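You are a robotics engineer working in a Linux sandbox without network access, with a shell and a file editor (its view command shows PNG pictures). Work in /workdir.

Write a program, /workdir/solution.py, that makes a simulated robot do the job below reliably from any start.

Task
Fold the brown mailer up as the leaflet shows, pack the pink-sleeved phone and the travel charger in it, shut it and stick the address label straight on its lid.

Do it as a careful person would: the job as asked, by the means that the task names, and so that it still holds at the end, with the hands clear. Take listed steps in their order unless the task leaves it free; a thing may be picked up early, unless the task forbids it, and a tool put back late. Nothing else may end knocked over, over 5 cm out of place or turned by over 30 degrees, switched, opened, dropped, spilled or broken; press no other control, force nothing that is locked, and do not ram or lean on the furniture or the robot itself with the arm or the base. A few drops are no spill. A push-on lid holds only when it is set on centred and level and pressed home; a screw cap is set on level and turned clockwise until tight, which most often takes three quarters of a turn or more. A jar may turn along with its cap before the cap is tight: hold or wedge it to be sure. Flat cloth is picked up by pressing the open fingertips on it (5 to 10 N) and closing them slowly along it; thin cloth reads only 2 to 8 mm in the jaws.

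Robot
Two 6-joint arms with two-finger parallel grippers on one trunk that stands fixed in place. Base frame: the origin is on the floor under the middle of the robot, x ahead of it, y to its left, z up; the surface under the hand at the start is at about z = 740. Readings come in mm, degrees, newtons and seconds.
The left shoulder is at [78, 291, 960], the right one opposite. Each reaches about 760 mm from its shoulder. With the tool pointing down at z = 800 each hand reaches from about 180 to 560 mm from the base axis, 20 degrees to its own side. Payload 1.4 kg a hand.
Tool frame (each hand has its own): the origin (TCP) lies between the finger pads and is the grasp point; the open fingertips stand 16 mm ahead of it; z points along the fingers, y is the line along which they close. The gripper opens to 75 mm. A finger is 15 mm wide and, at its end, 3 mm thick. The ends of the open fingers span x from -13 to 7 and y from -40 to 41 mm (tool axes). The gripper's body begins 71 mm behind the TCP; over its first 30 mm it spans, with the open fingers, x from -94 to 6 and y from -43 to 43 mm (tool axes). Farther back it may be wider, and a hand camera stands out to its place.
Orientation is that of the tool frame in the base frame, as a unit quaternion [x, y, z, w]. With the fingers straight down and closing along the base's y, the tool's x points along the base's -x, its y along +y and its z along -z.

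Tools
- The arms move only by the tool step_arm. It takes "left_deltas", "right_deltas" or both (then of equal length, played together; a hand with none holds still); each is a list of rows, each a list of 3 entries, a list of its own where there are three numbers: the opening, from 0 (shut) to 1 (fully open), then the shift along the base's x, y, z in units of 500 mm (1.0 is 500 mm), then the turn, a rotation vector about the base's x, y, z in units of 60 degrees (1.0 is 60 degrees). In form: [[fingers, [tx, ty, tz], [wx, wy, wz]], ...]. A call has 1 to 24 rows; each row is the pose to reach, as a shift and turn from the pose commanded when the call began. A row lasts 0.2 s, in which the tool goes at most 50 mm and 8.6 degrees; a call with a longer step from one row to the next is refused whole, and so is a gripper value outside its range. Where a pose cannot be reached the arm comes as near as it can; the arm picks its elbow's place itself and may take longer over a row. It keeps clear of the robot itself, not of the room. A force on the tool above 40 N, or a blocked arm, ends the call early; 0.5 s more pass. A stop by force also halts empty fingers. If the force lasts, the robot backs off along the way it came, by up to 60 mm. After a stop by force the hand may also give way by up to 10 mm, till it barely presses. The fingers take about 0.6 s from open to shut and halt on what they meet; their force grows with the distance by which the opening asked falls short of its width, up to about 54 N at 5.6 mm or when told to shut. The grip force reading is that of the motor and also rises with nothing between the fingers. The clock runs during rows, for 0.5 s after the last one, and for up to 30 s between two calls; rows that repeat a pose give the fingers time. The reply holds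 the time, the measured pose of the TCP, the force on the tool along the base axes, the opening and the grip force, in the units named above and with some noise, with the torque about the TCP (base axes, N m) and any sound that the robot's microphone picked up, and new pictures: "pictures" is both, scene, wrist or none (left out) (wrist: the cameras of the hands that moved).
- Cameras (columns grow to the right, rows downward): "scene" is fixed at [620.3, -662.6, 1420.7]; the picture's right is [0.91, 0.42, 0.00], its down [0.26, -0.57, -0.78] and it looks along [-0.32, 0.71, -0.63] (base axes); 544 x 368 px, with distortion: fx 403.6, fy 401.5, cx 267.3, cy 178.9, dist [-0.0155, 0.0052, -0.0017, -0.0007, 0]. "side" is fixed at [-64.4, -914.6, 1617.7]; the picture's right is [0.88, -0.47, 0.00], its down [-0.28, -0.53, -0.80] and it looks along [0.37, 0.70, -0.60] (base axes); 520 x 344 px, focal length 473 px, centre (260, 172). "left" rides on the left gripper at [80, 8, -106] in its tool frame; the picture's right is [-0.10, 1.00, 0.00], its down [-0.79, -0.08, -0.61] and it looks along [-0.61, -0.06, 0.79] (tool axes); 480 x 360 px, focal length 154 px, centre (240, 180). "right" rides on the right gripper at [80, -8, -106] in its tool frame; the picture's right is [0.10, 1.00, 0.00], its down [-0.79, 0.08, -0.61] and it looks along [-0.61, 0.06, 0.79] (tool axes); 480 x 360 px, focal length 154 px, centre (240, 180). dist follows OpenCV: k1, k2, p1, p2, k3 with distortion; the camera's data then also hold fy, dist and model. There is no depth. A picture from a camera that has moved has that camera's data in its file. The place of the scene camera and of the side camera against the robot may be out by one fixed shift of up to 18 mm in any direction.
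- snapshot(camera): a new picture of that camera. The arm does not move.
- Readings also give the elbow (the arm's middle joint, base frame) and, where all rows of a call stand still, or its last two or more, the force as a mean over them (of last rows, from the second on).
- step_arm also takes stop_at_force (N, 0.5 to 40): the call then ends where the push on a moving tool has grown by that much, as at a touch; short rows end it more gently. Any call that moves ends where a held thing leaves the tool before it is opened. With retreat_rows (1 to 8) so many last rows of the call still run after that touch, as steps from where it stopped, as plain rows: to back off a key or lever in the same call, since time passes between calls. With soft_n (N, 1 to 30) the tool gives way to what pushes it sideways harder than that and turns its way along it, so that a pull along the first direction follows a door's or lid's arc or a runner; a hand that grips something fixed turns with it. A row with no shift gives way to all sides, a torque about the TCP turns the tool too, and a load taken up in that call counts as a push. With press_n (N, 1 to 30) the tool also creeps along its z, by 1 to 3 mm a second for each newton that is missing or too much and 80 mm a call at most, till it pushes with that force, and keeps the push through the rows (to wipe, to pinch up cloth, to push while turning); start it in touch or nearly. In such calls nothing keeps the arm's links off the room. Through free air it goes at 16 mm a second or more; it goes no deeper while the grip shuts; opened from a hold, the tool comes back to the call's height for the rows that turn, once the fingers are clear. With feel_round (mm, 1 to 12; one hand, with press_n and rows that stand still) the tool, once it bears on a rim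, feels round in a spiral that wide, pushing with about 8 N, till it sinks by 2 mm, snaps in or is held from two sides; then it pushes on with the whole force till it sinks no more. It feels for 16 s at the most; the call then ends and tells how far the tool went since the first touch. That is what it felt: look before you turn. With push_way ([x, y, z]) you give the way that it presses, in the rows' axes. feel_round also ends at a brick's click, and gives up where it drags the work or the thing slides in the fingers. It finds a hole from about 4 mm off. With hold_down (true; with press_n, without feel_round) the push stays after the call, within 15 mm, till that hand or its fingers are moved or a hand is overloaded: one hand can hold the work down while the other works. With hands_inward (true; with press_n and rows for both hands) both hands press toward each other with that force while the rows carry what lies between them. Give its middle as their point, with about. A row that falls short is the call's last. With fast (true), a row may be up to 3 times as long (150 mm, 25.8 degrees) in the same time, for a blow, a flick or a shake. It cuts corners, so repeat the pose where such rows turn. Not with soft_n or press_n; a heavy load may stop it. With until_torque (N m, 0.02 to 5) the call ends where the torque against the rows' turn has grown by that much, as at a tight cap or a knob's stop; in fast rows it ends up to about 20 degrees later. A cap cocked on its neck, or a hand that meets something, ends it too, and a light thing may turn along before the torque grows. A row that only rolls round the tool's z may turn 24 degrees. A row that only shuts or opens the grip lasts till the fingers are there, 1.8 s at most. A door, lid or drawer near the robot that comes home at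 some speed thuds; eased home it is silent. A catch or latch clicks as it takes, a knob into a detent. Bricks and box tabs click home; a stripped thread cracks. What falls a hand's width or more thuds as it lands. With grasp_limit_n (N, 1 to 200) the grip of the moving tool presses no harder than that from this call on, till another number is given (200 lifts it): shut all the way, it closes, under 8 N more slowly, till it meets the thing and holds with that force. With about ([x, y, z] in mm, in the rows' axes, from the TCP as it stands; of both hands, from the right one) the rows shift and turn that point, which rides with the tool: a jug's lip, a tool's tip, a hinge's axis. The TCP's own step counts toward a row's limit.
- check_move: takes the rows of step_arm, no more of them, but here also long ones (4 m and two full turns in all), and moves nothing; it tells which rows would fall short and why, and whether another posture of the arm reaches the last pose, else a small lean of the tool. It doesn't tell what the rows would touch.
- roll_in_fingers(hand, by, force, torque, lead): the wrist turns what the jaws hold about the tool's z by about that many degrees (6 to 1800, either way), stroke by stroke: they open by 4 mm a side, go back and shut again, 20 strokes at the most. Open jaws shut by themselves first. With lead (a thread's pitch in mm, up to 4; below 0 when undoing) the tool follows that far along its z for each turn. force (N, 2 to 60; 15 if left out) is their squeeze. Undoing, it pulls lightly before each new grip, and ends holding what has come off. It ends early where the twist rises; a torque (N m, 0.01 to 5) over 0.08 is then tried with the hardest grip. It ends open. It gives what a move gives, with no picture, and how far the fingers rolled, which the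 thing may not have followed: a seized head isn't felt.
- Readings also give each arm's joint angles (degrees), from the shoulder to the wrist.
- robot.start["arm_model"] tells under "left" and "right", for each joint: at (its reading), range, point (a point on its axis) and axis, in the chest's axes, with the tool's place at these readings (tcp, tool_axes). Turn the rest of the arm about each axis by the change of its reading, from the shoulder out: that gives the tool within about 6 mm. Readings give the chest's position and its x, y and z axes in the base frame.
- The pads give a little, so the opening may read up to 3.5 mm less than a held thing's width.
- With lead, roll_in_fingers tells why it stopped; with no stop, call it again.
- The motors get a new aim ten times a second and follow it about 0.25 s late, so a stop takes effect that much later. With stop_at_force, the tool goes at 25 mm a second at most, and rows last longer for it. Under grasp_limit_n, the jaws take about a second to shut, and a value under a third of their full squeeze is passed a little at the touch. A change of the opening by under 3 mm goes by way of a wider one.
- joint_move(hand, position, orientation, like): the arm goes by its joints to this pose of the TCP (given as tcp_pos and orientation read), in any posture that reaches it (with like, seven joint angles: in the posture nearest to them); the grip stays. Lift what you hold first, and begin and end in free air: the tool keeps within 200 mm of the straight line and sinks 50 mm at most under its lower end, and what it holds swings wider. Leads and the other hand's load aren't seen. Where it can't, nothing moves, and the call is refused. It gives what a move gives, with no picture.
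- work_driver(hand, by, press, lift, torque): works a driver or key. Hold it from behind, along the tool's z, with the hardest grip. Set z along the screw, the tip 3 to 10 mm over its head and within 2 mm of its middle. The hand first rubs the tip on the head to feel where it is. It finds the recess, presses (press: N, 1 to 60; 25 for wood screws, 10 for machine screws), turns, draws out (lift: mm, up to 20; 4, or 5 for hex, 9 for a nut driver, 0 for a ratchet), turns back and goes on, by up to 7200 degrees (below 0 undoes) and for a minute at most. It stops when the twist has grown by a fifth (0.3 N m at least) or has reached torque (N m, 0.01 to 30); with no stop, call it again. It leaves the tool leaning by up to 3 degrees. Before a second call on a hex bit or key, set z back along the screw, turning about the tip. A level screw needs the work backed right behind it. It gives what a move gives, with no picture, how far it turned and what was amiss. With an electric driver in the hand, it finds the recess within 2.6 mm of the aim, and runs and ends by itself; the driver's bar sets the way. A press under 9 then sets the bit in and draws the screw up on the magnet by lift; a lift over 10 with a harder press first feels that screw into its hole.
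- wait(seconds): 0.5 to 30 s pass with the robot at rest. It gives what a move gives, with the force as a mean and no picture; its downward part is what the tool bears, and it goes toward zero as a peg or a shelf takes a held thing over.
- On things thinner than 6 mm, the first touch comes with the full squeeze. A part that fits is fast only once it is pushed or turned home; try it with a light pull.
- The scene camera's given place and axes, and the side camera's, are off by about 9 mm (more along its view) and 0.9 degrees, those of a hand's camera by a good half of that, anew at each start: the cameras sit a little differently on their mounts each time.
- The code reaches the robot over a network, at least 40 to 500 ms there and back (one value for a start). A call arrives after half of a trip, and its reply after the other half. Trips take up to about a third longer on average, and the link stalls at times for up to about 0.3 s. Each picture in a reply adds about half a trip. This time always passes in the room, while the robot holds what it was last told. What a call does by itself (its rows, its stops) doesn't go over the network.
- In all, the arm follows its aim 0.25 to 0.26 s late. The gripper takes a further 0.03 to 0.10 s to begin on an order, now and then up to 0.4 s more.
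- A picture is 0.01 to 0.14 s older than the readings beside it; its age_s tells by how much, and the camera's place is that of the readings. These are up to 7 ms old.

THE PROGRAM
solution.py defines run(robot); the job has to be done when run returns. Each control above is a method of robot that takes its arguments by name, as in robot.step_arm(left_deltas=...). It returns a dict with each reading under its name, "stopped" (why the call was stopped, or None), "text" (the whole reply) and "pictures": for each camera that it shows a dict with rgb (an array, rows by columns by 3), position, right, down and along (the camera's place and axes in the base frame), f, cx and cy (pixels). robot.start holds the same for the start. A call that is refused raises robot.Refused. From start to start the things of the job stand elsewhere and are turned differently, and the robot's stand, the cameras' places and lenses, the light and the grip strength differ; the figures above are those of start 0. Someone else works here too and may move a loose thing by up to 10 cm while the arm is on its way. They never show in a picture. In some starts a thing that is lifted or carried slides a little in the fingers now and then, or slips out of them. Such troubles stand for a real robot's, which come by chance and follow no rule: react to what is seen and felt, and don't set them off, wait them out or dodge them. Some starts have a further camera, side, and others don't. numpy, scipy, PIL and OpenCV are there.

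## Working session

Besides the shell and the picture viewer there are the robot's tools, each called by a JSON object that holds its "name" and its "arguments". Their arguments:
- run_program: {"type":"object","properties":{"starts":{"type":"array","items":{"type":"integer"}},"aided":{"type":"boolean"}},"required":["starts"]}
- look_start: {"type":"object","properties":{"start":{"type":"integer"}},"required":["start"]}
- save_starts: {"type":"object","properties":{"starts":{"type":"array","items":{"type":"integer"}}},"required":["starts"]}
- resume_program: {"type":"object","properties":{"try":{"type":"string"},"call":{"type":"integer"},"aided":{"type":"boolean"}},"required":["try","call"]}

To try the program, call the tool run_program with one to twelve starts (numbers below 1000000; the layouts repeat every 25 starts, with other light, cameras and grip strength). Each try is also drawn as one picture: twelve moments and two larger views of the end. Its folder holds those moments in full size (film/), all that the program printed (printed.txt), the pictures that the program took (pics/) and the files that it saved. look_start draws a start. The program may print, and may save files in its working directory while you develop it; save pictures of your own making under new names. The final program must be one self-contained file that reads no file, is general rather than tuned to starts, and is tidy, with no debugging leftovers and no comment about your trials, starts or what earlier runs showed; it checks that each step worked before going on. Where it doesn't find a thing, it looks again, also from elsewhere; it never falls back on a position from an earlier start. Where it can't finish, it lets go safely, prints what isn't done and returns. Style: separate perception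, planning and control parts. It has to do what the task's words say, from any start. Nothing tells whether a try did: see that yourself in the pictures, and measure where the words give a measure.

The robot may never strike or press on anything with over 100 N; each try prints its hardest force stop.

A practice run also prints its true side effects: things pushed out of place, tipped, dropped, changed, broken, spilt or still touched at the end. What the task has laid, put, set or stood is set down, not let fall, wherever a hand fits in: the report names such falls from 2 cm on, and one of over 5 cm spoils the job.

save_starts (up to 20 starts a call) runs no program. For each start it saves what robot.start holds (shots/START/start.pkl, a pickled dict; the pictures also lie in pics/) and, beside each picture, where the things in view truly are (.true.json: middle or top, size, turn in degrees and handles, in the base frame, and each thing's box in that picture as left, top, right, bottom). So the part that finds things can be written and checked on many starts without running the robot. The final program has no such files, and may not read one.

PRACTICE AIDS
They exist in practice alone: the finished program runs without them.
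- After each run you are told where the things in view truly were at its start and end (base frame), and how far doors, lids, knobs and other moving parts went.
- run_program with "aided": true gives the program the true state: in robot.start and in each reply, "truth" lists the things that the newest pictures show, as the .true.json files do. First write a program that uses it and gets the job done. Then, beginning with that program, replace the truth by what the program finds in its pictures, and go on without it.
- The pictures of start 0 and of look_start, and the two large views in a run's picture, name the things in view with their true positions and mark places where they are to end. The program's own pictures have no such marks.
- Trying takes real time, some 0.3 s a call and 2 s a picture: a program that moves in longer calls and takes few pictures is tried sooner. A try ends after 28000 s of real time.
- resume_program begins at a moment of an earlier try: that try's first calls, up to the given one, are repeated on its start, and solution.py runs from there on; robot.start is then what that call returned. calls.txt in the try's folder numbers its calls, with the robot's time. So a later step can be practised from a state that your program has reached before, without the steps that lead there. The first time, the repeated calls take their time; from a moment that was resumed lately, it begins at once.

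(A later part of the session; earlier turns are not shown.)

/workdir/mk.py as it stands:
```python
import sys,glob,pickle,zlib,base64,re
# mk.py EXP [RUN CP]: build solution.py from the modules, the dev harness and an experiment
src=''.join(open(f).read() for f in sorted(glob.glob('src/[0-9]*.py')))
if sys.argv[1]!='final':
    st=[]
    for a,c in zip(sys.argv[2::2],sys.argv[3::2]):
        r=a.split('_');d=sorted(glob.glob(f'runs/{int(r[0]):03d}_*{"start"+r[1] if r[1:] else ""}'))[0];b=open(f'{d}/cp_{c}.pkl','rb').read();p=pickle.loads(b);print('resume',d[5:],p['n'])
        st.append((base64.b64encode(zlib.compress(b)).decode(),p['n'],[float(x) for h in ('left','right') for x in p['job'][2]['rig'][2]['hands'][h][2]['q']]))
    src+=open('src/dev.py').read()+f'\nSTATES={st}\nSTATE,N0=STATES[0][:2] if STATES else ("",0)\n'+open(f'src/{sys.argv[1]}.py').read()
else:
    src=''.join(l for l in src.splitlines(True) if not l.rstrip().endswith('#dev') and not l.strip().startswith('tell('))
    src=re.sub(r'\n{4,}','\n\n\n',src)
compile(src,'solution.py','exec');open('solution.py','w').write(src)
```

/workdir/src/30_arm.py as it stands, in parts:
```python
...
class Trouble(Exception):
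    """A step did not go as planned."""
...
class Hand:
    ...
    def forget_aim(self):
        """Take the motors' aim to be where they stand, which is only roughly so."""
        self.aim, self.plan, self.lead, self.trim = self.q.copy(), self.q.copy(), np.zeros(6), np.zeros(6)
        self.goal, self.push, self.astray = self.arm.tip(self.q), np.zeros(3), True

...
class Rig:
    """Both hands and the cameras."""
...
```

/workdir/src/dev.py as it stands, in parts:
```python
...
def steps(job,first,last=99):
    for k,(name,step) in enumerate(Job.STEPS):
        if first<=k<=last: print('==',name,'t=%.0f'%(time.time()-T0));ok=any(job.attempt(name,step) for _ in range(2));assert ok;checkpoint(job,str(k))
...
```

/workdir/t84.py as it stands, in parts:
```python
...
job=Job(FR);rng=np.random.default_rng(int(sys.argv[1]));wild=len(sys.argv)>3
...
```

```bash
cd /workdir; cat src/x31.py; sed -n 54,135p src/55_moves.py; cat > src/x43.py <<'E'
def experiment(job,r):
    global Slide
    S0=Slide;n=[0]
    def forced(table,feeder,start,goal,margin,stretch):
        n[0]+=1
        return S0(table,feeder,start,goal,margin,60 if n[0]==1 else stretch)
    Slide=forced
    move=job.rig.move;done=[]
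    def faulty(paths,**k):
        s=paths.get('right')
        if not done and _sys._getframe(1).f_code.co_name=='peel_label' and isinstance(s,list) and s[0].gap==5:
            done.append(1);move({'right':s[:1]});[h.forget_aim() for h in job.rig.hands.values()];raise Trouble('injected halt')
        return move(paths,**k)
    Rig.move0=Rig.move;move=lambda *a,**k:Rig.move0(job.rig,*a,**k);Rig.move=staticmethod(faulty)
    steps(job,0)
E
python3 mk.py x43
```

```text
def experiment(job,r):
    steps(job,0 if not STATE else 1)
    def scoop(self, side, edge, angle, push, lift, turns, finger):
        """Lift a flat flap by pressing a finger's pad against its edge; it stays part of the way up."""
        hand = self.rig[SIDE_HAND[side]]

        def stop(fold, out, rise=0.0, **more):
            return self.at(side, *edge.point(fold, out, -rise), *turns(fold), gap=2 * abs(finger), finger=finger, **more)

        def bearing(fold, share, step):
            return stop(fold, -0.5, -0.5, step=step, push=edge.force(fold, push, lift * share))

        self.travel(side, stop(0, 7, 50), stop(0, 7, 6, step=BRISK))
        self.rig.settle(hand.name)
        self.rig.move({hand.name: stop(0, 7, -0.5, step=3, push=(0, 0, -3))})
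        self.rig.move({hand.name: [stop(0, -0.5, -0.5, step=2.5, push=edge.force(0, 3, -2.5)),
                                   stop(0, -0.5, -0.5, step=4, push=edge.force(0, push, -2.5))]})
        tell(self, 'edge', hand.name)
        self.rig.move({hand.name: [bearing(a, min(1, a / 8), 4) for a in np.linspace(1, angle, 24)]})
        tell(self, 'lifted', hand.name)
        self.slips = self.slips + 1 if hand.lag > 15 else 0
        if self.slips:
            self.lift_off(side, 30)
            raise Trouble("the finger did not stay on the flap's edge")
        rest = rest_angle(angle)
        self.rig.move({hand.name: [bearing(a, (a - rest) / (angle - rest), BRISK) for a in sweep(angle, rest)]
                       + [stop(rest, 0, step=BRISK), stop(rest, 15, step=BRISK)]})

    def crank(self, side, wall, angle):
        """Take a raised ear between the fingers and turn its wall up by it."""
        name, sense = SIDE_HAND[side], 1 if wall == "back" else -1
        ear, lean = (wall + "_ear", 1), 40
        x, first = (-20, -14) if wall == "back" else (30, 14)
        rim, grip = Swing(ear, x, 52, ear), Swing(ear, x, 38, wall, {ear: 90 - lean})
        axis, v = np.array([sind(lean), 0, cosd(lean)]), grip.point(0)[1]

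        def stop(point, gap, fold=0, step=SLOW, push=(0, 0, 0)):
            turns = turns_of(rx(sense * fold) @ ry(lean) @ rx(first))
            return self.at(side, *point, *turns, gap=gap, finger=max(gap, CARD) / 2, step=step, push=push)

        self.rig.move({name: [stop((158, v, 30), 24, step=FAST), stop((155, v, 6), 24, step=BRISK), stop((139, v, 6), 24)]
                       + [stop(rim.point(a) - depth * axis, 24, push=rim.force(a, 0.5, lift))
                          for a, depth, lift in ((22, 11, 0.5), (35, 12, 1.2), (48, 14, 1.2))]})
        tell(self, 'in', name)
        self.rig.move({name: [stop(grip.point(0), 0)] * 2})
        tell(self, 'pinch', name)
        self.rig.move({name: [stop(grip.point(a), 0, a, 8) for a in sweep(0, angle, 6)]})
        tell(self, 'crank', name)
        rest = rest_angle(angle)
        self.rig.move({name: [stop(grip.point(a), 0, a, BRISK) for a in sweep(angle, rest)]
                       + [stop(grip.point(rest), 24, rest, 3), stop(grip.point(rest, 25, 12), 24, rest, 10)]})

    def flatten(self, side, wall, fold):
        """Press back down the ear by which a wall was raised."""
        ear, sense = (wall + "_ear", 1), 1 if wall == "back" else -1
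        spot = Swing(ear, -sense * 14, 42, ear, {wall: fold})

        def stop(fold, above, push=0.0, step=BRISK):
            return self.at(side, *spot.point(fold, 0, -CARD - above), 0, 10, 15, gap=0, step=step, push=(0, 0, -push))

        self.rig.move({SIDE_HAND[side]: [stop(30, 25, step=FAST), stop(26, 0), stop(12, 0, 1.5, SLOW), stop(-3, 0, 3, SLOW),
                                         stop(-3, 0, 3), stop(10, 10), stop(10, 50, step=FAST)]})

    def push_round(self, side, contact, start, end, force, limit, inward=0.0):
        """Push a raised flap on round its crease with the shut fingers, then let it spring back.

        contact(angle) gives the edge that the fingers reach past, by how much, and the hand's turns.
        The force follows what the flap needs, up to the limit. Returns the angle reached.
        """
        hand = self.rig[SIDE_HAND[side]]

        def stop(fold, push=0.0, step=10):
            edge, depth, turns = contact(fold)
            frame, point = edge.frame(fold), edge.behind(fold, turns, depth)
            way, axis = frame[:3, 2], -stance(1, 0, 0, 0, *turns)[:3, 2]
            grip = -inward * max(0, way @ axis) * unit(axis - way * (way @ axis))
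            return self.at(side, *point, *turns, gap=0, step=step, push=push * (way + grip))

        grid = np.arange(start - 10, 186.0)
        track = np.array([stop(a).pose[:3, 3] for a in grid])
        aim = reached = start
        for _ in range(20):
            last, aim = aim, min(end, max(aim, reached + (18 if reached < 100 else 12)))
            self.rig.move({hand.name: [stop(a, force * min(1, (a - start) / (8 + 0.8 * start)))
```

{"name": "run_program", "arguments": {"starts": [37,100,119,16], "aided": true}}

```text
start 37: the program ran to its end; ended at 1673 s after 724 calls; force stops 0; side effects: none; picture: runs/092_start37/film.png
truly, at the start (base frame, mm): brown mailer middle [508.0, -56.0, 741.0], turned 87.0 degrees; pink-sleeved phone middle [363.0, 241.0, 748.0], turned 168.0 degrees; brown mailer inside top [504.0, -56.0, 743.0], turned 87.0 degrees; travel charger middle [424.0, 139.0, 749.0], turned 139.0 degrees; address label middle [352.0, -476.0, 815.0], turned -102.0 degrees; brown mailer left lid wing middle [333.0, -156.0, 741.0], turned to 0.0 degrees (shut 90.0, open 0.0); brown mailer right lid wing middle [343.0, 60.0, 741.0], turned to 0.0 degrees (shut 90.0, open 0.0); brown mailer lid middle [339.0, -48.0, 741.0], turned to -0.0 degrees (shut 90.0, open 0.0); brown mailer tuck flap middle [259.0, -44.0, 741.0], turned to -0.0 degrees (shut 90.0, open 0.0); brown mailer right back ear middle [430.0, 68.0, 741.0], turned to 0.0 degrees (shut 90.0, open 0.0); brown mailer left back ear middle [419.0, -172.0, 741.0], turned to 0.0 degrees (shut 90.0, open 0.0); brown mailer back wall middle [423.0, -52.0, 741.0], turned to -0.0 degrees (shut 90.0, open 0.0); brown mailer right wall top middle [516.0, 104.0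, 741.0], turned to 0.0 degrees (shut 90.0, open 0.0); brown mailer right inner wall middle [517.0, 136.0, 741.0], turned to 0.0 degrees (shut 90.0, open 0.0); brown mailer right outer wall middle [514.0, 72.0, 741.0], turned to -0.0 degrees (shut 90.0, open 0.0); brown mailer left outer wall middle [502.0, -183.0, 741.0], turned to -0.0 degrees (shut 90.0, open 0.0)
truly, at the end (base frame, mm): brown mailer middle [419.0, 15.0, 741.0], turned -87.0 degrees; pink-sleeved phone middle [414.0, 18.0, 751.0], turned 93.0 degrees; brown mailer inside top [423.0, 16.0, 743.0], turned -87.0 degrees; travel charger middle [415.0, 21.0, 769.0], turned 93.0 degrees; address label middle [383.0, -483.0, 815.0], turned -103.0 degrees; brown mailer left wall top middle [413.0, 110.0, 800.0], turned to 85.0 degrees (shut 90.0, open 0.0); brown mailer right wall top middle [424.0, -80.0, 800.0], turned to 84.2 degrees (shut 90.0, open 0.0); brown mailer right front ear middle [392.0, -81.0, 770.0], turned to 89.5 degrees (shut 90.0, open 0.0); brown mailer left front ear middle [381.0, 108.0, 770.0], turned to 89.5 degrees (shut 90.0, open 0.0); brown mailer left outer wall middle [413.0, 114.0, 771.0], turned to 89.5 degrees (shut 90.0, open 0.0); brown mailer right outer wall middle [424.0, -83.0, 771.0], turned to 89.5 degrees (shut 90.0, open 0.0); brown mailer left inner wall middle [413.0, 107.0, 772.0], turned to 94.3 degrees (shut 90.0, open 0.0); brown mailer right inner wall middle [424.0, -76.0, 772.0], turned to 95.0 degrees (shut 90.0, open 0.0); brown mailer left lid wing middle [416.0, 101.0, 776.0], turned to 92.7 degrees (shut 90.0, open 0.0); brown mailer right lid wing middle [426.0, -70.0, 776.0], turned to 92.5 degrees (shut 90.0, open 0.0); brown mailer left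 back ear middle [445.0, 112.0, 769.0], turned to 89.5 degrees (shut 90.0, open 0.0)
truly, parts that move: brown mailer left lid wing turns from 90 (shut) to 0 (open) degrees: 0 at the start, -0.1 to 172 on the way, 92.7 at the end; brown mailer right lid wing turns from 90 (shut) to 0 (open) degrees: 0 at the start, -2.5 to 172 on the way, 92.5 at the end; brown mailer lid turns from 90 (shut) to 0 (open) degrees: -0 at the start, -0.9 to 92.9 on the way, 92.9 at the end; brown mailer tuck flap turns from 90 (shut) to 0 (open) degrees: -0 at the start, -2.1 to 109.4 on the way, 86.4 at the end; brown mailer right back ear turns from 90 (shut) to 0 (open) degrees: 0 at the start, -41.1 to 172 on the way, 89.5 at the end; brown mailer left back ear turns from 90 (shut) to 0 (open) degrees: 0 at the start, -40.5 to 172 on the way, 89.5 at the end; brown mailer back wall turns from 90 (shut) to 0 (open) degrees: -0 at the start, -0 to 152.2 on the way, 89.5 at the end; brown mailer right wall top turns from 90 (shut) to 0 (open) degrees: 0 at the start, 0 to 98.3 on the way, 84.2 at the end
trying again: stopped in row 12 (left hand): the held thing left the tool; the commanded pose is now the measured one
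trying again: injected halt
could not lay the label on the lid: the label is not on the lid
could not lay the label on the lid: the label is not on the lid
Traceback run:2496 experiment:2517 steps:2484 AssertionError()
calls 724 real 1307

start 100: the program ran to its end; ended at 1374 s after 681 calls; force stops 0; side effects: none; picture: runs/092_start100/film.png
truly, at the start (base frame, mm): brown mailer middle [465.0, 80.0, 741.0], turned 96.0 degrees; pink-sleeved phone middle [312.0, 358.0, 748.0], turned 101.0 degrees; brown mailer inside top [461.0, 80.0, 743.0], turned 96.0 degrees; travel charger middle [215.0, 243.0, 749.0], turned 48.0 degrees; address label middle [313.0, -327.0, 815.0], turned -85.0 degrees; brown mailer left lid wing middle [308.0, -46.0, 741.0], turned to 0.0 degrees (shut 90.0, open 0.0); brown mailer right back ear middle [369.0, 190.0, 741.0], turned to 0.0 degrees (shut 90.0, open 0.0); brown mailer right lid wing middle [284.0, 170.0, 741.0], turned to 0.0 degrees (shut 90.0, open 0.0); brown mailer tuck flap middle [217.0, 53.0, 741.0], turned to -0.0 degrees (shut 90.0, open 0.0); brown mailer lid middle [297.0, 62.0, 741.0], turned to -0.0 degrees (shut 90.0, open 0.0); brown mailer right wall top middle [448.0, 239.0, 741.0], turned to 0.0 degrees (shut 90.0, open 0.0); brown mailer right outer wall middle [452.0, 207.0, 741.0], turned to -0.0 degrees (shut 90.0, open 0.0); brown mailer right inner wall middle [445.0, 271.0, 741.0], turned to 0.0 degrees (shut 90.0, open 0.0); brown mailer left back ear middle [395.0, -48.0, 741.0], turned to 0.0 degrees (shut 90.0, open 0.0); brown mailer back wall middle [380.0, 71.0, 741.0], turned to -0.0 degrees (shut 90.0, open 0.0); brown mailer right front ear middle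 [536.0, 209.0, 741.0], turned to -0.0 degrees (shut 90.0, open 0.0)
truly, at the end (base frame, mm): brown mailer middle [395.0, 24.0, 741.0], turned -88.0 degrees; pink-sleeved phone middle [390.0, 24.0, 751.0], turned 93.0 degrees; brown mailer inside top [399.0, 24.0, 743.0], turned -88.0 degrees; travel charger middle [394.0, 26.0, 769.0], turned 91.0 degrees; address label middle [393.0, 3.0, 799.0], turned -88.0 degrees; brown mailer left wall top middle [391.0, 119.0, 800.0], turned to 84.6 degrees (shut 90.0, open 0.0); brown mailer right wall top middle [399.0, -72.0, 800.0], turned to 83.9 degrees (shut 90.0, open 0.0); brown mailer right front ear middle [367.0, -73.0, 770.0], turned to 89.5 degrees (shut 90.0, open 0.0); brown mailer left outer wall middle [391.0, 122.0, 771.0], turned to 89.5 degrees (shut 90.0, open 0.0); brown mailer left front ear middle [359.0, 117.0, 770.0], turned to 89.5 degrees (shut 90.0, open 0.0); brown mailer right outer wall middle [399.0, -75.0, 771.0], turned to 89.5 degrees (shut 90.0, open 0.0); brown mailer left inner wall middle [392.0, 115.0, 772.0], turned to 94.7 degrees (shut 90.0, open 0.0); brown mailer left lid wing middle [392.0, 110.0, 776.0], turned to 90.8 degrees (shut 90.0, open 0.0); brown mailer right inner wall middle [399.0, -68.0, 772.0], turned to 95.4 degrees (shut 90.0, open 0.0); label feeder middle [355.0, -323.0, 777.0], turned -85.0 degrees; brown mailer right lid wing middle [399.0, -63.0, 776.0], turned to 91.9 degrees (shut 90.0, open 0.0)
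truly, parts that move: brown mailer left lid wing turns from 90 (shut) to 0 (open) degrees: 0 at the start, -0.1 to 172 on the way, 90.8 at the end; brown mailer right back ear turns from 90 (shut) to 0 (open) degrees: 0 at the start, -33.7 to 172 on the way, 89.5 at the end; brown mailer right lid wing turns from 90 (shut) to 0 (open) degrees: 0 at the start, -8.4 to 172 on the way, 91.9 at the end; brown mailer tuck flap turns from 90 (shut) to 0 (open) degrees: -0 at the start, -1.3 to 114.2 on the way, 88.5 at the end; brown mailer lid turns from 90 (shut) to 0 (open) degrees: -0 at the start, -3.2 to 92.7 on the way, 91.1 at the end; brown mailer right wall top turns from 90 (shut) to 0 (open) degrees: 0 at the start, 0 to 96.3 on the way, 83.9 at the end; brown mailer right outer wall turns from 90 (shut) to 0 (open) degrees: -0 at the start, -2.8 to 90.4 on the way, 89.5 at the end; brown mailer right inner wall turns from 90 (shut) to 0 (open) degrees: 0 at the start, 0 to 111 on the way, 95.4 at the end
trying again: injected halt
calls 681 real 1154

start 119: the program ran to its end; ended at 1247 s after 543 calls; force stops 0; side effects: none; picture: runs/092_start119/film.png
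truly, at the start (base frame, mm): brown mailer middle [480.0, 66.0, 741.0], turned -152.0 degrees; pink-sleeved phone middle [331.0, 246.0, 748.0], turned 101.0 degrees; brown mailer inside top [482.0, 62.0, 743.0], turned -152.0 degrees; travel charger middle [452.0, 325.0, 749.0], turned 29.0 degrees; address label middle [294.0, -356.0, 815.0], turned -89.0 degrees; brown mailer right inner wall middle [310.0, -23.0, 741.0], turned to 0.0 degrees (shut 90.0, open 0.0); brown mailer right wall top middle [338.0, -9.0, 741.0], turned to 0.0 degrees (shut 90.0, open 0.0); brown mailer right outer wall middle [367.0, 7.0, 741.0], turned to -0.0 degrees (shut 90.0, open 0.0); brown mailer right front ear middle [335.0, 85.0, 741.0], turned to -0.0 degrees (shut 90.0, open 0.0); brown mailer right back ear middle [413.0, -64.0, 741.0], turned to 0.0 degrees (shut 90.0, open 0.0); brown mailer front wall middle [440.0, 141.0, 741.0], turned to 0.0 degrees (shut 90.0, open 0.0); brown mailer right lid wing middle [463.0, -135.0, 741.0], turned to 0.0 degrees (shut 90.0, open 0.0); brown mailer back wall middle [520.0, -10.0, 741.0], turned to -0.0 degrees (shut 90.0, open 0.0); brown mailer left front ear middle [547.0, 196.0, 741.0], turned to -0.0 degrees (shut 90.0, open 0.0); label feeder middle [337.0, -355.0, 777.0], turned -89.0 degrees; brown mailer lid middle [559.0, -84.0, 741.0], turned to -0.0 degrees (shut 90.0, open 0.0)
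truly, at the end (base frame, mm): brown mailer middle [394.0, 13.0, 741.0], turned -90.0 degrees; pink-sleeved phone middle [392.0, 16.0, 751.0], turned 91.0 degrees; brown mailer inside top [398.0, 13.0, 743.0], turned -90.0 degrees; travel charger middle [392.0, 18.0, 769.0], turned -89.0 degrees; address label middle [390.0, -10.0, 799.0], turned -91.0 degrees; brown mailer right wall top middle [394.0, -83.0, 800.0], turned to 84.2 degrees (shut 90.0, open 0.0); brown mailer left wall top middle [394.0, 108.0, 800.0], turned to 84.1 degrees (shut 90.0, open 0.0); brown mailer right front ear middle [362.0, -83.0, 770.0], turned to 89.5 degrees (shut 90.0, open 0.0); brown mailer right outer wall middle [394.0, -86.0, 771.0], turned to 89.5 degrees (shut 90.0, open 0.0); brown mailer right inner wall middle [394.0, -79.0, 772.0], turned to 95.0 degrees (shut 90.0, open 0.0); brown mailer left outer wall middle [394.0, 111.0, 771.0], turned to 89.5 degrees (shut 90.0, open 0.0); brown mailer left front ear middle [362.0, 108.0, 770.0], turned to 89.5 degrees (shut 90.0, open 0.0); brown mailer right lid wing middle [394.0, -74.0, 776.0], turned to 91.6 degrees (shut 90.0, open 0.0); brown mailer left inner wall middle [394.0, 104.0, 772.0], turned to 95.1 degrees (shut 90.0, open 0.0); brown mailer left lid wing middle [394.0, 99.0, 776.0], turned to 91.0 degrees (shut 90.0, open 0.0); brown mailer right back ear middle [425.0, -83.0, 769.0], turned to 89.5 degrees (shut 90.0, open 0.0)
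truly, parts that move: brown mailer right inner wall turns from 90 (shut) to 0 (open) degrees: 0 at the start, 0 to 111.3 on the way, 95 at the end; brown mailer right wall top turns from 90 (shut) to 0 (open) degrees: 0 at the start, 0 to 97.5 on the way, 84.2 at the end; brown mailer right outer wall turns from 90 (shut) to 0 (open) degrees: -0 at the start, -4 to 90.5 on the way, 89.5 at the end; brown mailer right front ear turns from 90 (shut) to 0 (open) degrees: -0 at the start, -59.1 to 172 on the way, 89.5 at the end; brown mailer right back ear turns from 90 (shut) to 0 (open) degrees: 0 at the start, -40.6 to 172 on the way, 89.5 at the end; brown mailer front wall turns from 90 (shut) to 0 (open) degrees: 0 at the start, 0 to 155.9 on the way, 89 at the end; brown mailer right lid wing turns from 90 (shut) to 0 (open) degrees: 0 at the start, -0.9 to 172 on the way, 91.6 at the end; brown mailer back wall turns from 90 (shut) to 0 (open) degrees: -0 at the start, -0 to 152 on the way, 91.3 at the end
trying again: injected halt
calls 543 real 1027

start 16: the program ran to its end; ended at 1356 s after 624 calls; force stops 0; side effects: none; picture: runs/092_start16/film.png
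truly, at the start (base frame, mm): brown mailer middle [521.0, 8.0, 741.0], turned 134.0 degrees; pink-sleeved phone middle [376.0, 262.0, 748.0], turned 159.0 degrees; brown mailer inside top [518.0, 5.0, 743.0], turned 134.0 degrees; travel charger middle [549.0, 286.0, 749.0], turned -119.0 degrees; address label middle [341.0, -324.0, 815.0], turned -98.0 degrees; brown mailer right lid wing middle [323.0, -33.0, 741.0], turned to 0.0 degrees (shut 90.0, open 0.0); brown mailer tuck flap middle [342.0, -166.0, 741.0], turned to -0.0 degrees (shut 90.0, open 0.0); brown mailer right inner wall middle [387.0, 145.0, 741.0], turned to 0.0 degrees (shut 90.0, open 0.0); brown mailer lid middle [399.0, -110.0, 741.0], turned to -0.0 degrees (shut 90.0, open 0.0); brown mailer right wall top middle [409.0, 123.0, 741.0], turned to 0.0 degrees (shut 90.0, open 0.0); brown mailer right back ear middle [377.0, 35.0, 741.0], turned to 0.0 degrees (shut 90.0, open 0.0); brown mailer right outer wall middle [431.0, 99.0, 741.0], turned to -0.0 degrees (shut 90.0, open 0.0); brown mailer back wall middle [459.0, -52.0, 741.0], turned to -0.0 degrees (shut 90.0, open 0.0); brown mailer left lid wing middle [475.0, -188.0, 741.0], turned to 0.0 degrees (shut 90.0, open 0.0); brown mailer right front ear middle [497.0, 153.0, 741.0], turned to -0.0 degrees (shut 90.0, open 0.0); label feeder middle [384.0, -330.0, 777.0], turned -98.0 degrees
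truly, at the end (base frame, mm): brown mailer middle [389.0, 16.0, 741.0], turned -88.0 degrees; pink-sleeved phone middle [386.0, 18.0, 751.0], turned 92.0 degrees; brown mailer inside top [393.0, 17.0, 743.0], turned -88.0 degrees; address label middle [391.0, 0.0, 799.0], turned -89.0 degrees; brown mailer right wall top middle [392.0, -79.0, 800.0], turned to 84.8 degrees (shut 90.0, open 0.0); brown mailer left wall top middle [387.0, 112.0, 800.0], turned to 85.1 degrees (shut 90.0, open 0.0); brown mailer right front ear middle [360.0, -80.0, 770.0], turned to 89.5 degrees (shut 90.0, open 0.0); brown mailer right outer wall middle [392.0, -82.0, 771.0], turned to 89.5 degrees (shut 90.0, open 0.0); brown mailer left outer wall middle [386.0, 115.0, 771.0], turned to 89.5 degrees (shut 90.0, open 0.0); brown mailer right inner wall middle [392.0, -75.0, 772.0], turned to 94.5 degrees (shut 90.0, open 0.0); brown mailer right lid wing middle [392.0, -70.0, 776.0], turned to 91.9 degrees (shut 90.0, open 0.0); brown mailer left front ear middle [355.0, 111.0, 770.0], turned to 89.5 degrees (shut 90.0, open 0.0); brown mailer left inner wall middle [387.0, 108.0, 772.0], turned to 94.2 degrees (shut 90.0, open 0.0); brown mailer left lid wing middle [387.0, 103.0, 776.0], turned to 91.2 degrees (shut 90.0, open 0.0); brown mailer right back ear middle [423.0, -78.0, 769.0], turned to 89.5 degrees (shut 90.0, open 0.0); brown mailer left back ear middle [418.0, 112.0, 769.0], turned to 89.5 degrees (shut 90.0, open 0.0)
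truly, parts that move: brown mailer right lid wing turns from 90 (shut) to 0 (open) degrees: 0 at the start, -1.6 to 172 on the way, 91.9 at the end; brown mailer tuck flap turns from 90 (shut) to 0 (open) degrees: -0 at the start, -0.9 to 116.9 on the way, 88.5 at the end; brown mailer right inner wall turns from 90 (shut) to 0 (open) degrees: 0 at the start, 0 to 110.8 on the way, 94.5 at the end; brown mailer lid turns from 90 (shut) to 0 (open) degrees: -0 at the start, -1.2 to 91.2 on the way, 91.1 at the end; brown mailer right wall top turns from 90 (shut) to 0 (open) degrees: 0 at the start, 0 to 98.5 on the way, 84.8 at the end; brown mailer right back ear turns from 90 (shut) to 0 (open) degrees: 0 at the start, -41.7 to 172 on the way, 89.5 at the end; brown mailer right outer wall turns from 90 (shut) to 0 (open) degrees: -0 at the start, -4.2 to 90.5 on the way, 89.5 at the end; brown mailer back wall turns from 90 (shut) to 0 (open) degrees: -0 at the start, -0 to 152.4 on the way, 91.3 at the end
trying again: the charger is not in the fingers
trying again: injected halt
calls 624 real 1103
```

```bash
cd /workdir; grep -A60 "== lay the label" runs/092_start37/log.txt | cut -c1-190; for s in 100 119 16; do grep -A16 "== lay the label" runs/092_start$s/log.txt | cut -c1-150; done; grep -h "   slide" -A4 runs/092_start37/log.txt | cut -c1-200 | head -24
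```

```text
== lay the label on the lid t=997
   found label [ 342.4 -468.5 -102.1] 80 1.58
   label turns (25, 90, 0) 10.897155840445095
   again label [-2.5 -0.8  0. ] 80 1.0 1.0
up r[488.4 -93.3 95.2] e[0.5 1.1 2.4] F[0.6 0.6 -1.5] g75 | 
near r[480.4 -120.4 81.1] e[0.4 2.4 1.9] F[0.5 0.3 -1.3] g10 | 
trying again: injected halt
FIT#549 [409.8 23. -86.6] in643 sh0.93 fo0.82 d[-9.2 8. 0.4] l=89(93) low=95(90) lwt=90(85) liw=90(94) rbe=85(90) rlw=88(93) row=100(90) rwt=90(84) riw=90(95)
   label on lid [20. -0.  0.] 0 0.0
   found label [ 343.  -469.1 -102. ] 79 1.57
   label turns (25, 90, 0) 10.670041403825024
   again label [-2.2 -0.6  0.7] 80 1.0 1.0
up r[489. -92.6 93.2] e[-0.6 -1.5 0.3] F[0.8 1. -1.4] g75 | 
near r[479.7 -121.8 77.7] e[-2.5 -2.2 -1.4] F[0.5 0.3 -0.4] g10 | 
shut r[481.7 -118. 81.9] e[-0.8 0.1 0.9] F[1.1 1. -1.7] g0 | 
   found label [ 355.8 -469.8 -101.6] 80 1.43
   label turns (25, 90, 0) 11.406211807512477
   again label [-2.4 -0.9 -0.7] 80 1.0 1.0
up r[491.2 -78.2 94.7] e[-0.2 0.3 1.8] F[1.1 1.3 -2.2] g75 | 
near r[482.8 -107.3 79.3] e[-0.6 -0.4 0.2] F[-0.1 -0.3 0.1] g10 | 
shut r[484.5 -103.3 83.7] e[0.7 2.3 2.7] F[0.9 0.8 -1.9] g0 | 
laid r[22.8 -21.2 65.5] e[2.8 -1.2 -2. ] F[-0.2 -0. 0.3] g0 | 
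FIT#620 [411.2 21.9 -86.5] in686 sh0.92 fo0.83 d[-7.8 6.9 0.5] low=98(90) lwt=90(85) liw=90(94) rfe=85(90) rbe=85(90) rlw=88(93) row=101(90) rwt=90(84) riw=90(95)
   label on lid [20.  0.  0.] 0 0.0
could not lay the label on the lid: the label is not on the lid
FIT#633 [409.5 22.1 -86.6] in649 sh0.93 fo0.81 d[-9.5 7.1 0.4] fw=93(88) low=101(90) lwt=90(85) liw=90(94) rfe=85(90) rbe=85(90) rlw=88(93) row=100(90) rwt=90(84) riw=90(95)
laid r[20.6 -22.2 65.2] e[0.6 -2.2 -2.3] F[0.3 0.6 -0.6] g0 | 
FIT#671 [410.8 22.2 -86.5] in665 sh0.92 fo0.82 d[-8.2 7.2 0.5] low=99(90) lwt=90(85) liw=90(94) rfe=85(90) rbe=84(90) rlw=88(93) row=100(90) rwt=90(84) riw=90(95)
   label on lid [20.  0.  0.] 0 0.0
laid r[22.4 -22.1 64.9] e[2.4 -2.1 -2.6] F[0.1 0. -0. ] g0 | 
FIT#711 [411.2 22.1 -86.5] in696 sh0.93 fo0.86 d[-7.8 7.1 0.5] low=100(90) lwt=90(85) liw=90(94) rfe=85(90) rbe=84(90) rlw=88(92) row=101(90) rwt=90(84) riw=90(95)
   label on lid [20.  0.  0.] 0 0.0
could not lay the label on the lid: the label is not on the lid
FIT#724 [409.9 21.3 -86.5] in683 sh0.94 fo0.86 d[-9.1 6.3 0.5] fw=93(88) low=101(90) lwt=90(85) liw=90(94) rfe=85(90) rbe=85(90) rlw=88(92) row=101(90) rwt=90(84) riw=90(95)
Traceback run:2496 experiment:2517 steps:2484 AssertionError()
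calls 724 real 1307
== lay the label on the lid t=1010
   found label [ 313.6 -328.5  -84.4] 76 1.5
   label turns (25, 90, 0) 13.33580456004475
   again label [-2.5 -1.4 -0.6] 80 1.0 1.0
up r[348. -97.4 94.5] e[0.6 -0.2 1.7] F[0.6 1.9 -3.8] g74 | 
near r[348.5 -125.5 81.2] e[-0.3 1.1 2.1] F[0.6 0.8 -2.1] g10 | 
trying again: injected halt
FIT#632 [401.4 21.9 -88. ] in668 sh0.93 fo0.89 d[ 5.4 -2.1 0. ] l=88(93) lwt=90(85) liw=90(95) row=100(90) rwt=90(84) riw=90(95)
   label on lid [20.  0.  0.] 0 0.0
   found label [ 313.4 -328.5  -84.1] 76 1.48
   label turns (25, 90, 0) 13.270866320801701
   again label [-2.5 -1.6 -0.8] 80 1.0 1.0
up r[347.4 -96.8 93.7] e[-0.7 -0.8 0.8] F[0.7 1.3 -2.6] g75 | 
near r[349. -122.3 81.8] e[-0.6 3.1 2.7] F[0.5 0.6 -1.9] g9 | 
shut r[347.9 -118.8 84.5] e[-1.7 5.2 3.5] F[0.9 1. -2.8] g0 | 
laid r[21.8 -20.8 66.8] e[1.8 -0.8 -0.7] F[-0.2 0.3 -0.1] g0 | 396,24,741 -87 t0 
FIT#663 [401.6 22. -87.9] in674 sh0.93 fo0.90 d[ 5.6 -2. 0.1] fw=93(89) lbe=85(90) lwt=90(85) liw=90(95) rbe=85(90) row=100(90) rwt=90(84) riw=90(95)
== lay the label on the lid t=896
   found label [ 305.6 -351.3  -88. ] 76 1.47
   label turns (20, 90, 0) 14.5805794694555
   again label [-1.5 -2.1 -0.2] 80 1.0 1.0
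up r[372.7 -91.2 92.3] e[0.1 2.2 2.5] F[0.4 0.6 -2. ] g75 | 
near r[372.8 -122.5 78.7] e[-0.4 1.4 0. ] F[-0.4 -1.2 1.9] g10 | 
trying again: injected halt
FIT#496 [400.3 21.3 -89.3] in678 sh0.91 fo0.85 d[6.3 8.3 0.7] low=97(90) lwt=90(84) liw=90(95) rfe=82(90) rbe=85(90) row=99(90) rwt=90(84) riw=90(95)
   label on lid [20.  0.  0.] 0 0.0
   found label [ 305.8 -351.5  -88.2] 76 1.47
   label turns (20, 90, 0) 14.642568023970142
   again label [-1.7 -2.2  0.1] 80 1.0 1.0
up r[372.2 -90. 92.1] e[-1.6 2.4 2.3] F[1. 1.1 -3.4] g75 | 
near r[371.9 -119.5 80.7] e[-2.5 3.5 2. ] F[1.2 1.1 -3.8] g9 | 
shut r[371.6 -114.9 85.1] e[-2.8 6.7 4.1] F[1.5 1.2 -4.2] g0 | 
laid r[22.2 -20.7 66.3] e[2.2 -0.7 -1.2] F[-0.3 -0.1 0.6] g0 | 
FIT#525 [401.8 20.6 -89.3] in728 sh0.91 fo0.90 d[7.8 7.6 0.7] l=87(92) low=97(90) lwt=90(84) liw=90(95) rfe=82(90) rbe=85(90) row=98(90) rwt=90(84) ri
== lay the label on the lid t=971
   found label [ 351.  -319.4  -97.4] 77 1.64
   label turns (25, 90, 0) 23.56233441086124
   again label [-3.7 -3.3 -0.2] 80 1.0 1.0
up r[342.5 -55.3 94.3] e[-0.4 0.3 1.5] F[0.8 1.4 -2.6] g75 | 
near r[339.6 -86.1 78.1] e[1.7 -1.4 -1. ] F[-1.3 -1.6 4. ] g10 | 
trying again: injected halt
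FIT#576 [396.5 21.3 -87.9] in722 sh0.93 fo0.91 d[7.5 5.3 0.1] lbe=85(90) low=96(90) lwt=90(85) liw=90(94) rfe=84(90) row=99(90) rwt=90(85) riw=90(94)
   label on lid [20.  0.  0.] 0 0.0
   found label [ 370.2 -322.   -97.2] 77 1.36
   label turns (25, 90, 0) 27.388386769786308
   again label [-3.2 -3.7 -0.5] 80 1.0 1.0
up r[346. -41.9 89.4] e[-0.9 -6.8 -3.5] F[0.6 1.3 -0.6] g75 | 
near r[341.9 -63.5 79.4] e[0. 0.7 0.3] F[-0.3 -0.7 0.9] g10 | 
shut r[343.4 -59.3 84.9] e[1.2 3.4 3.9] F[-0.2 -0.2 0. ] g0 | 
laid r[22.1 -20.1 67. ] e[2.1 -0.1 -0.5] F[-0.2 -0.4 0.6] g0 | 389,17,741 -88 t0 
FIT#606 [398. 21.5 -87.9] in725 sh0.92 fo0.91 d[9. 4.5 0.1] fw=93(89) lbe=85(90) low=96(90) lwt=90(85) liw=90(94) rfe=84(90) rbe=85(90) row=99(90) rwt
   slide 32 0 (array([105. , 119. ,   1. ,   0.3]), array([-152.,  -63.,   -1.,   -1.])) 10 18 [[439.  -53.   -1.1]]
   again phone [0.3 2.  0.1] 80 1.0 1.0
grip l[289.9 161.7 4.2] e[-0.2 2. -1.8] F[0.1 0.1 1.7] g56 | 508,-56,741 87 t0 
  #73 step_arm stopped in row 12 (left hand): the held thing left the tool; the commanded pose is now the measured one
   found phone [ 392.2  286.5 -163.6] 80 1.5
--
   slide 32 0 (array([105. , 119. ,   1. ,   0.3]), array([-152.,  -63.,   -1.,   -1.])) 8 18 [[456.9 -50.2  18.6]]
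   again charger [ 2.2 -0.  -0.4] 80 1.0 1.0
grip l[190.4 94.9 6.6] e[0.1 1.8 -1.4] F[0.2 0. 0.7] g37 | 
low l[422.9 102.7 15.8] e[0.1 2.2 -2.2] F[-0.2 0.4 2. ] g37 | 
set l[421.9 104.9 8.2] e[-1. 4.4 0.2] F[0.1 -0.1 -1.9] g37 | 
--
   slide 32 0 (array([-105. ,  119. ,   -1. ,    0.3]), array([   0., -109.,    0.,   -1.])) 10 11 [[398.2 -18.  -70.1]]
down l[-116.9 125.3 1.3] e[-0.6 2.4 1.3] F[-0.1 -0.3 -2.9] g0 r[ -1.2 -120.8 0.5] e[-1.2 0.2 0.5] F[0.1 0.1 -2. ] g0 | 
caged l[-112. 121.8 1.5] e[-7. 2.8 1.5] F[1.6 -2. -3. ] g0 r[ -1.9 -111.1 1. ] e[-1.9 -2.1 1. ] F[-0.3 1.7 -2.4] g0 | 468,-54,742 18 t0 
slid l[-99.5 120.6 0.4] e[5.5 1.6 0.4] F[0.7 0.1 -1.6] g0 r[ -0.1 -105.4 -0.6] e[-0.1 3.6 -0.6] F[-1.7 1. -1.3] g0 | 414,-26,742 -70 t0 
FIT#148 [404.1 -20.7 -69.9] in452 sh1.00 fo0.69 d[-8.9 5.3 0.1]
   slide 32 0 (array([-152.,   63.,   -1.,    1.]), array([152., -63.,   1.,  -1.])) 3 3 [[400. -10. -80.]]
down l[-162.9 69.4 0.3] e[-2.4 -2.1 0.3] F[0.2 0.1 -2.7] g0 r[162.8 -74.2 -0. ] e[2.3 -2.7 -0. ] F[-0.4 0.1 -2.2] g0 | 413,-26,742 -70 t0 
caged l[-149.5 59.3 1.1] e[2.5 -3.7 1.1] F[0.8 -0.2 -1.8] g0 r[150.6 -65.9 0.1] e[-1.4 -2.9 0.2] F[-1.2 1.1 -2.7] g0 | 413,-27,742 -70 t0 
slid l[-146.4 68.4 0.6] e[5.6 5.4 0.6] F[0.8 0.8 -1.7] g0 r[152.2 -58.1 0.1] e[0.2 4.9 0.1] F[-2.1 -1. -1.4] g0 | 415,-17,742 -80 t0 
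more l[-146.4 70.2 1. ] e[5.6 7.2 1. ] F[0.7 0.6 -2.1] g0 r[149.6 -63.2 0.3] e[-2.4 -0.2 0.3] F[-1.7 -0.3 -2.2] g0 | 414,-16,742 -82 t0 
```

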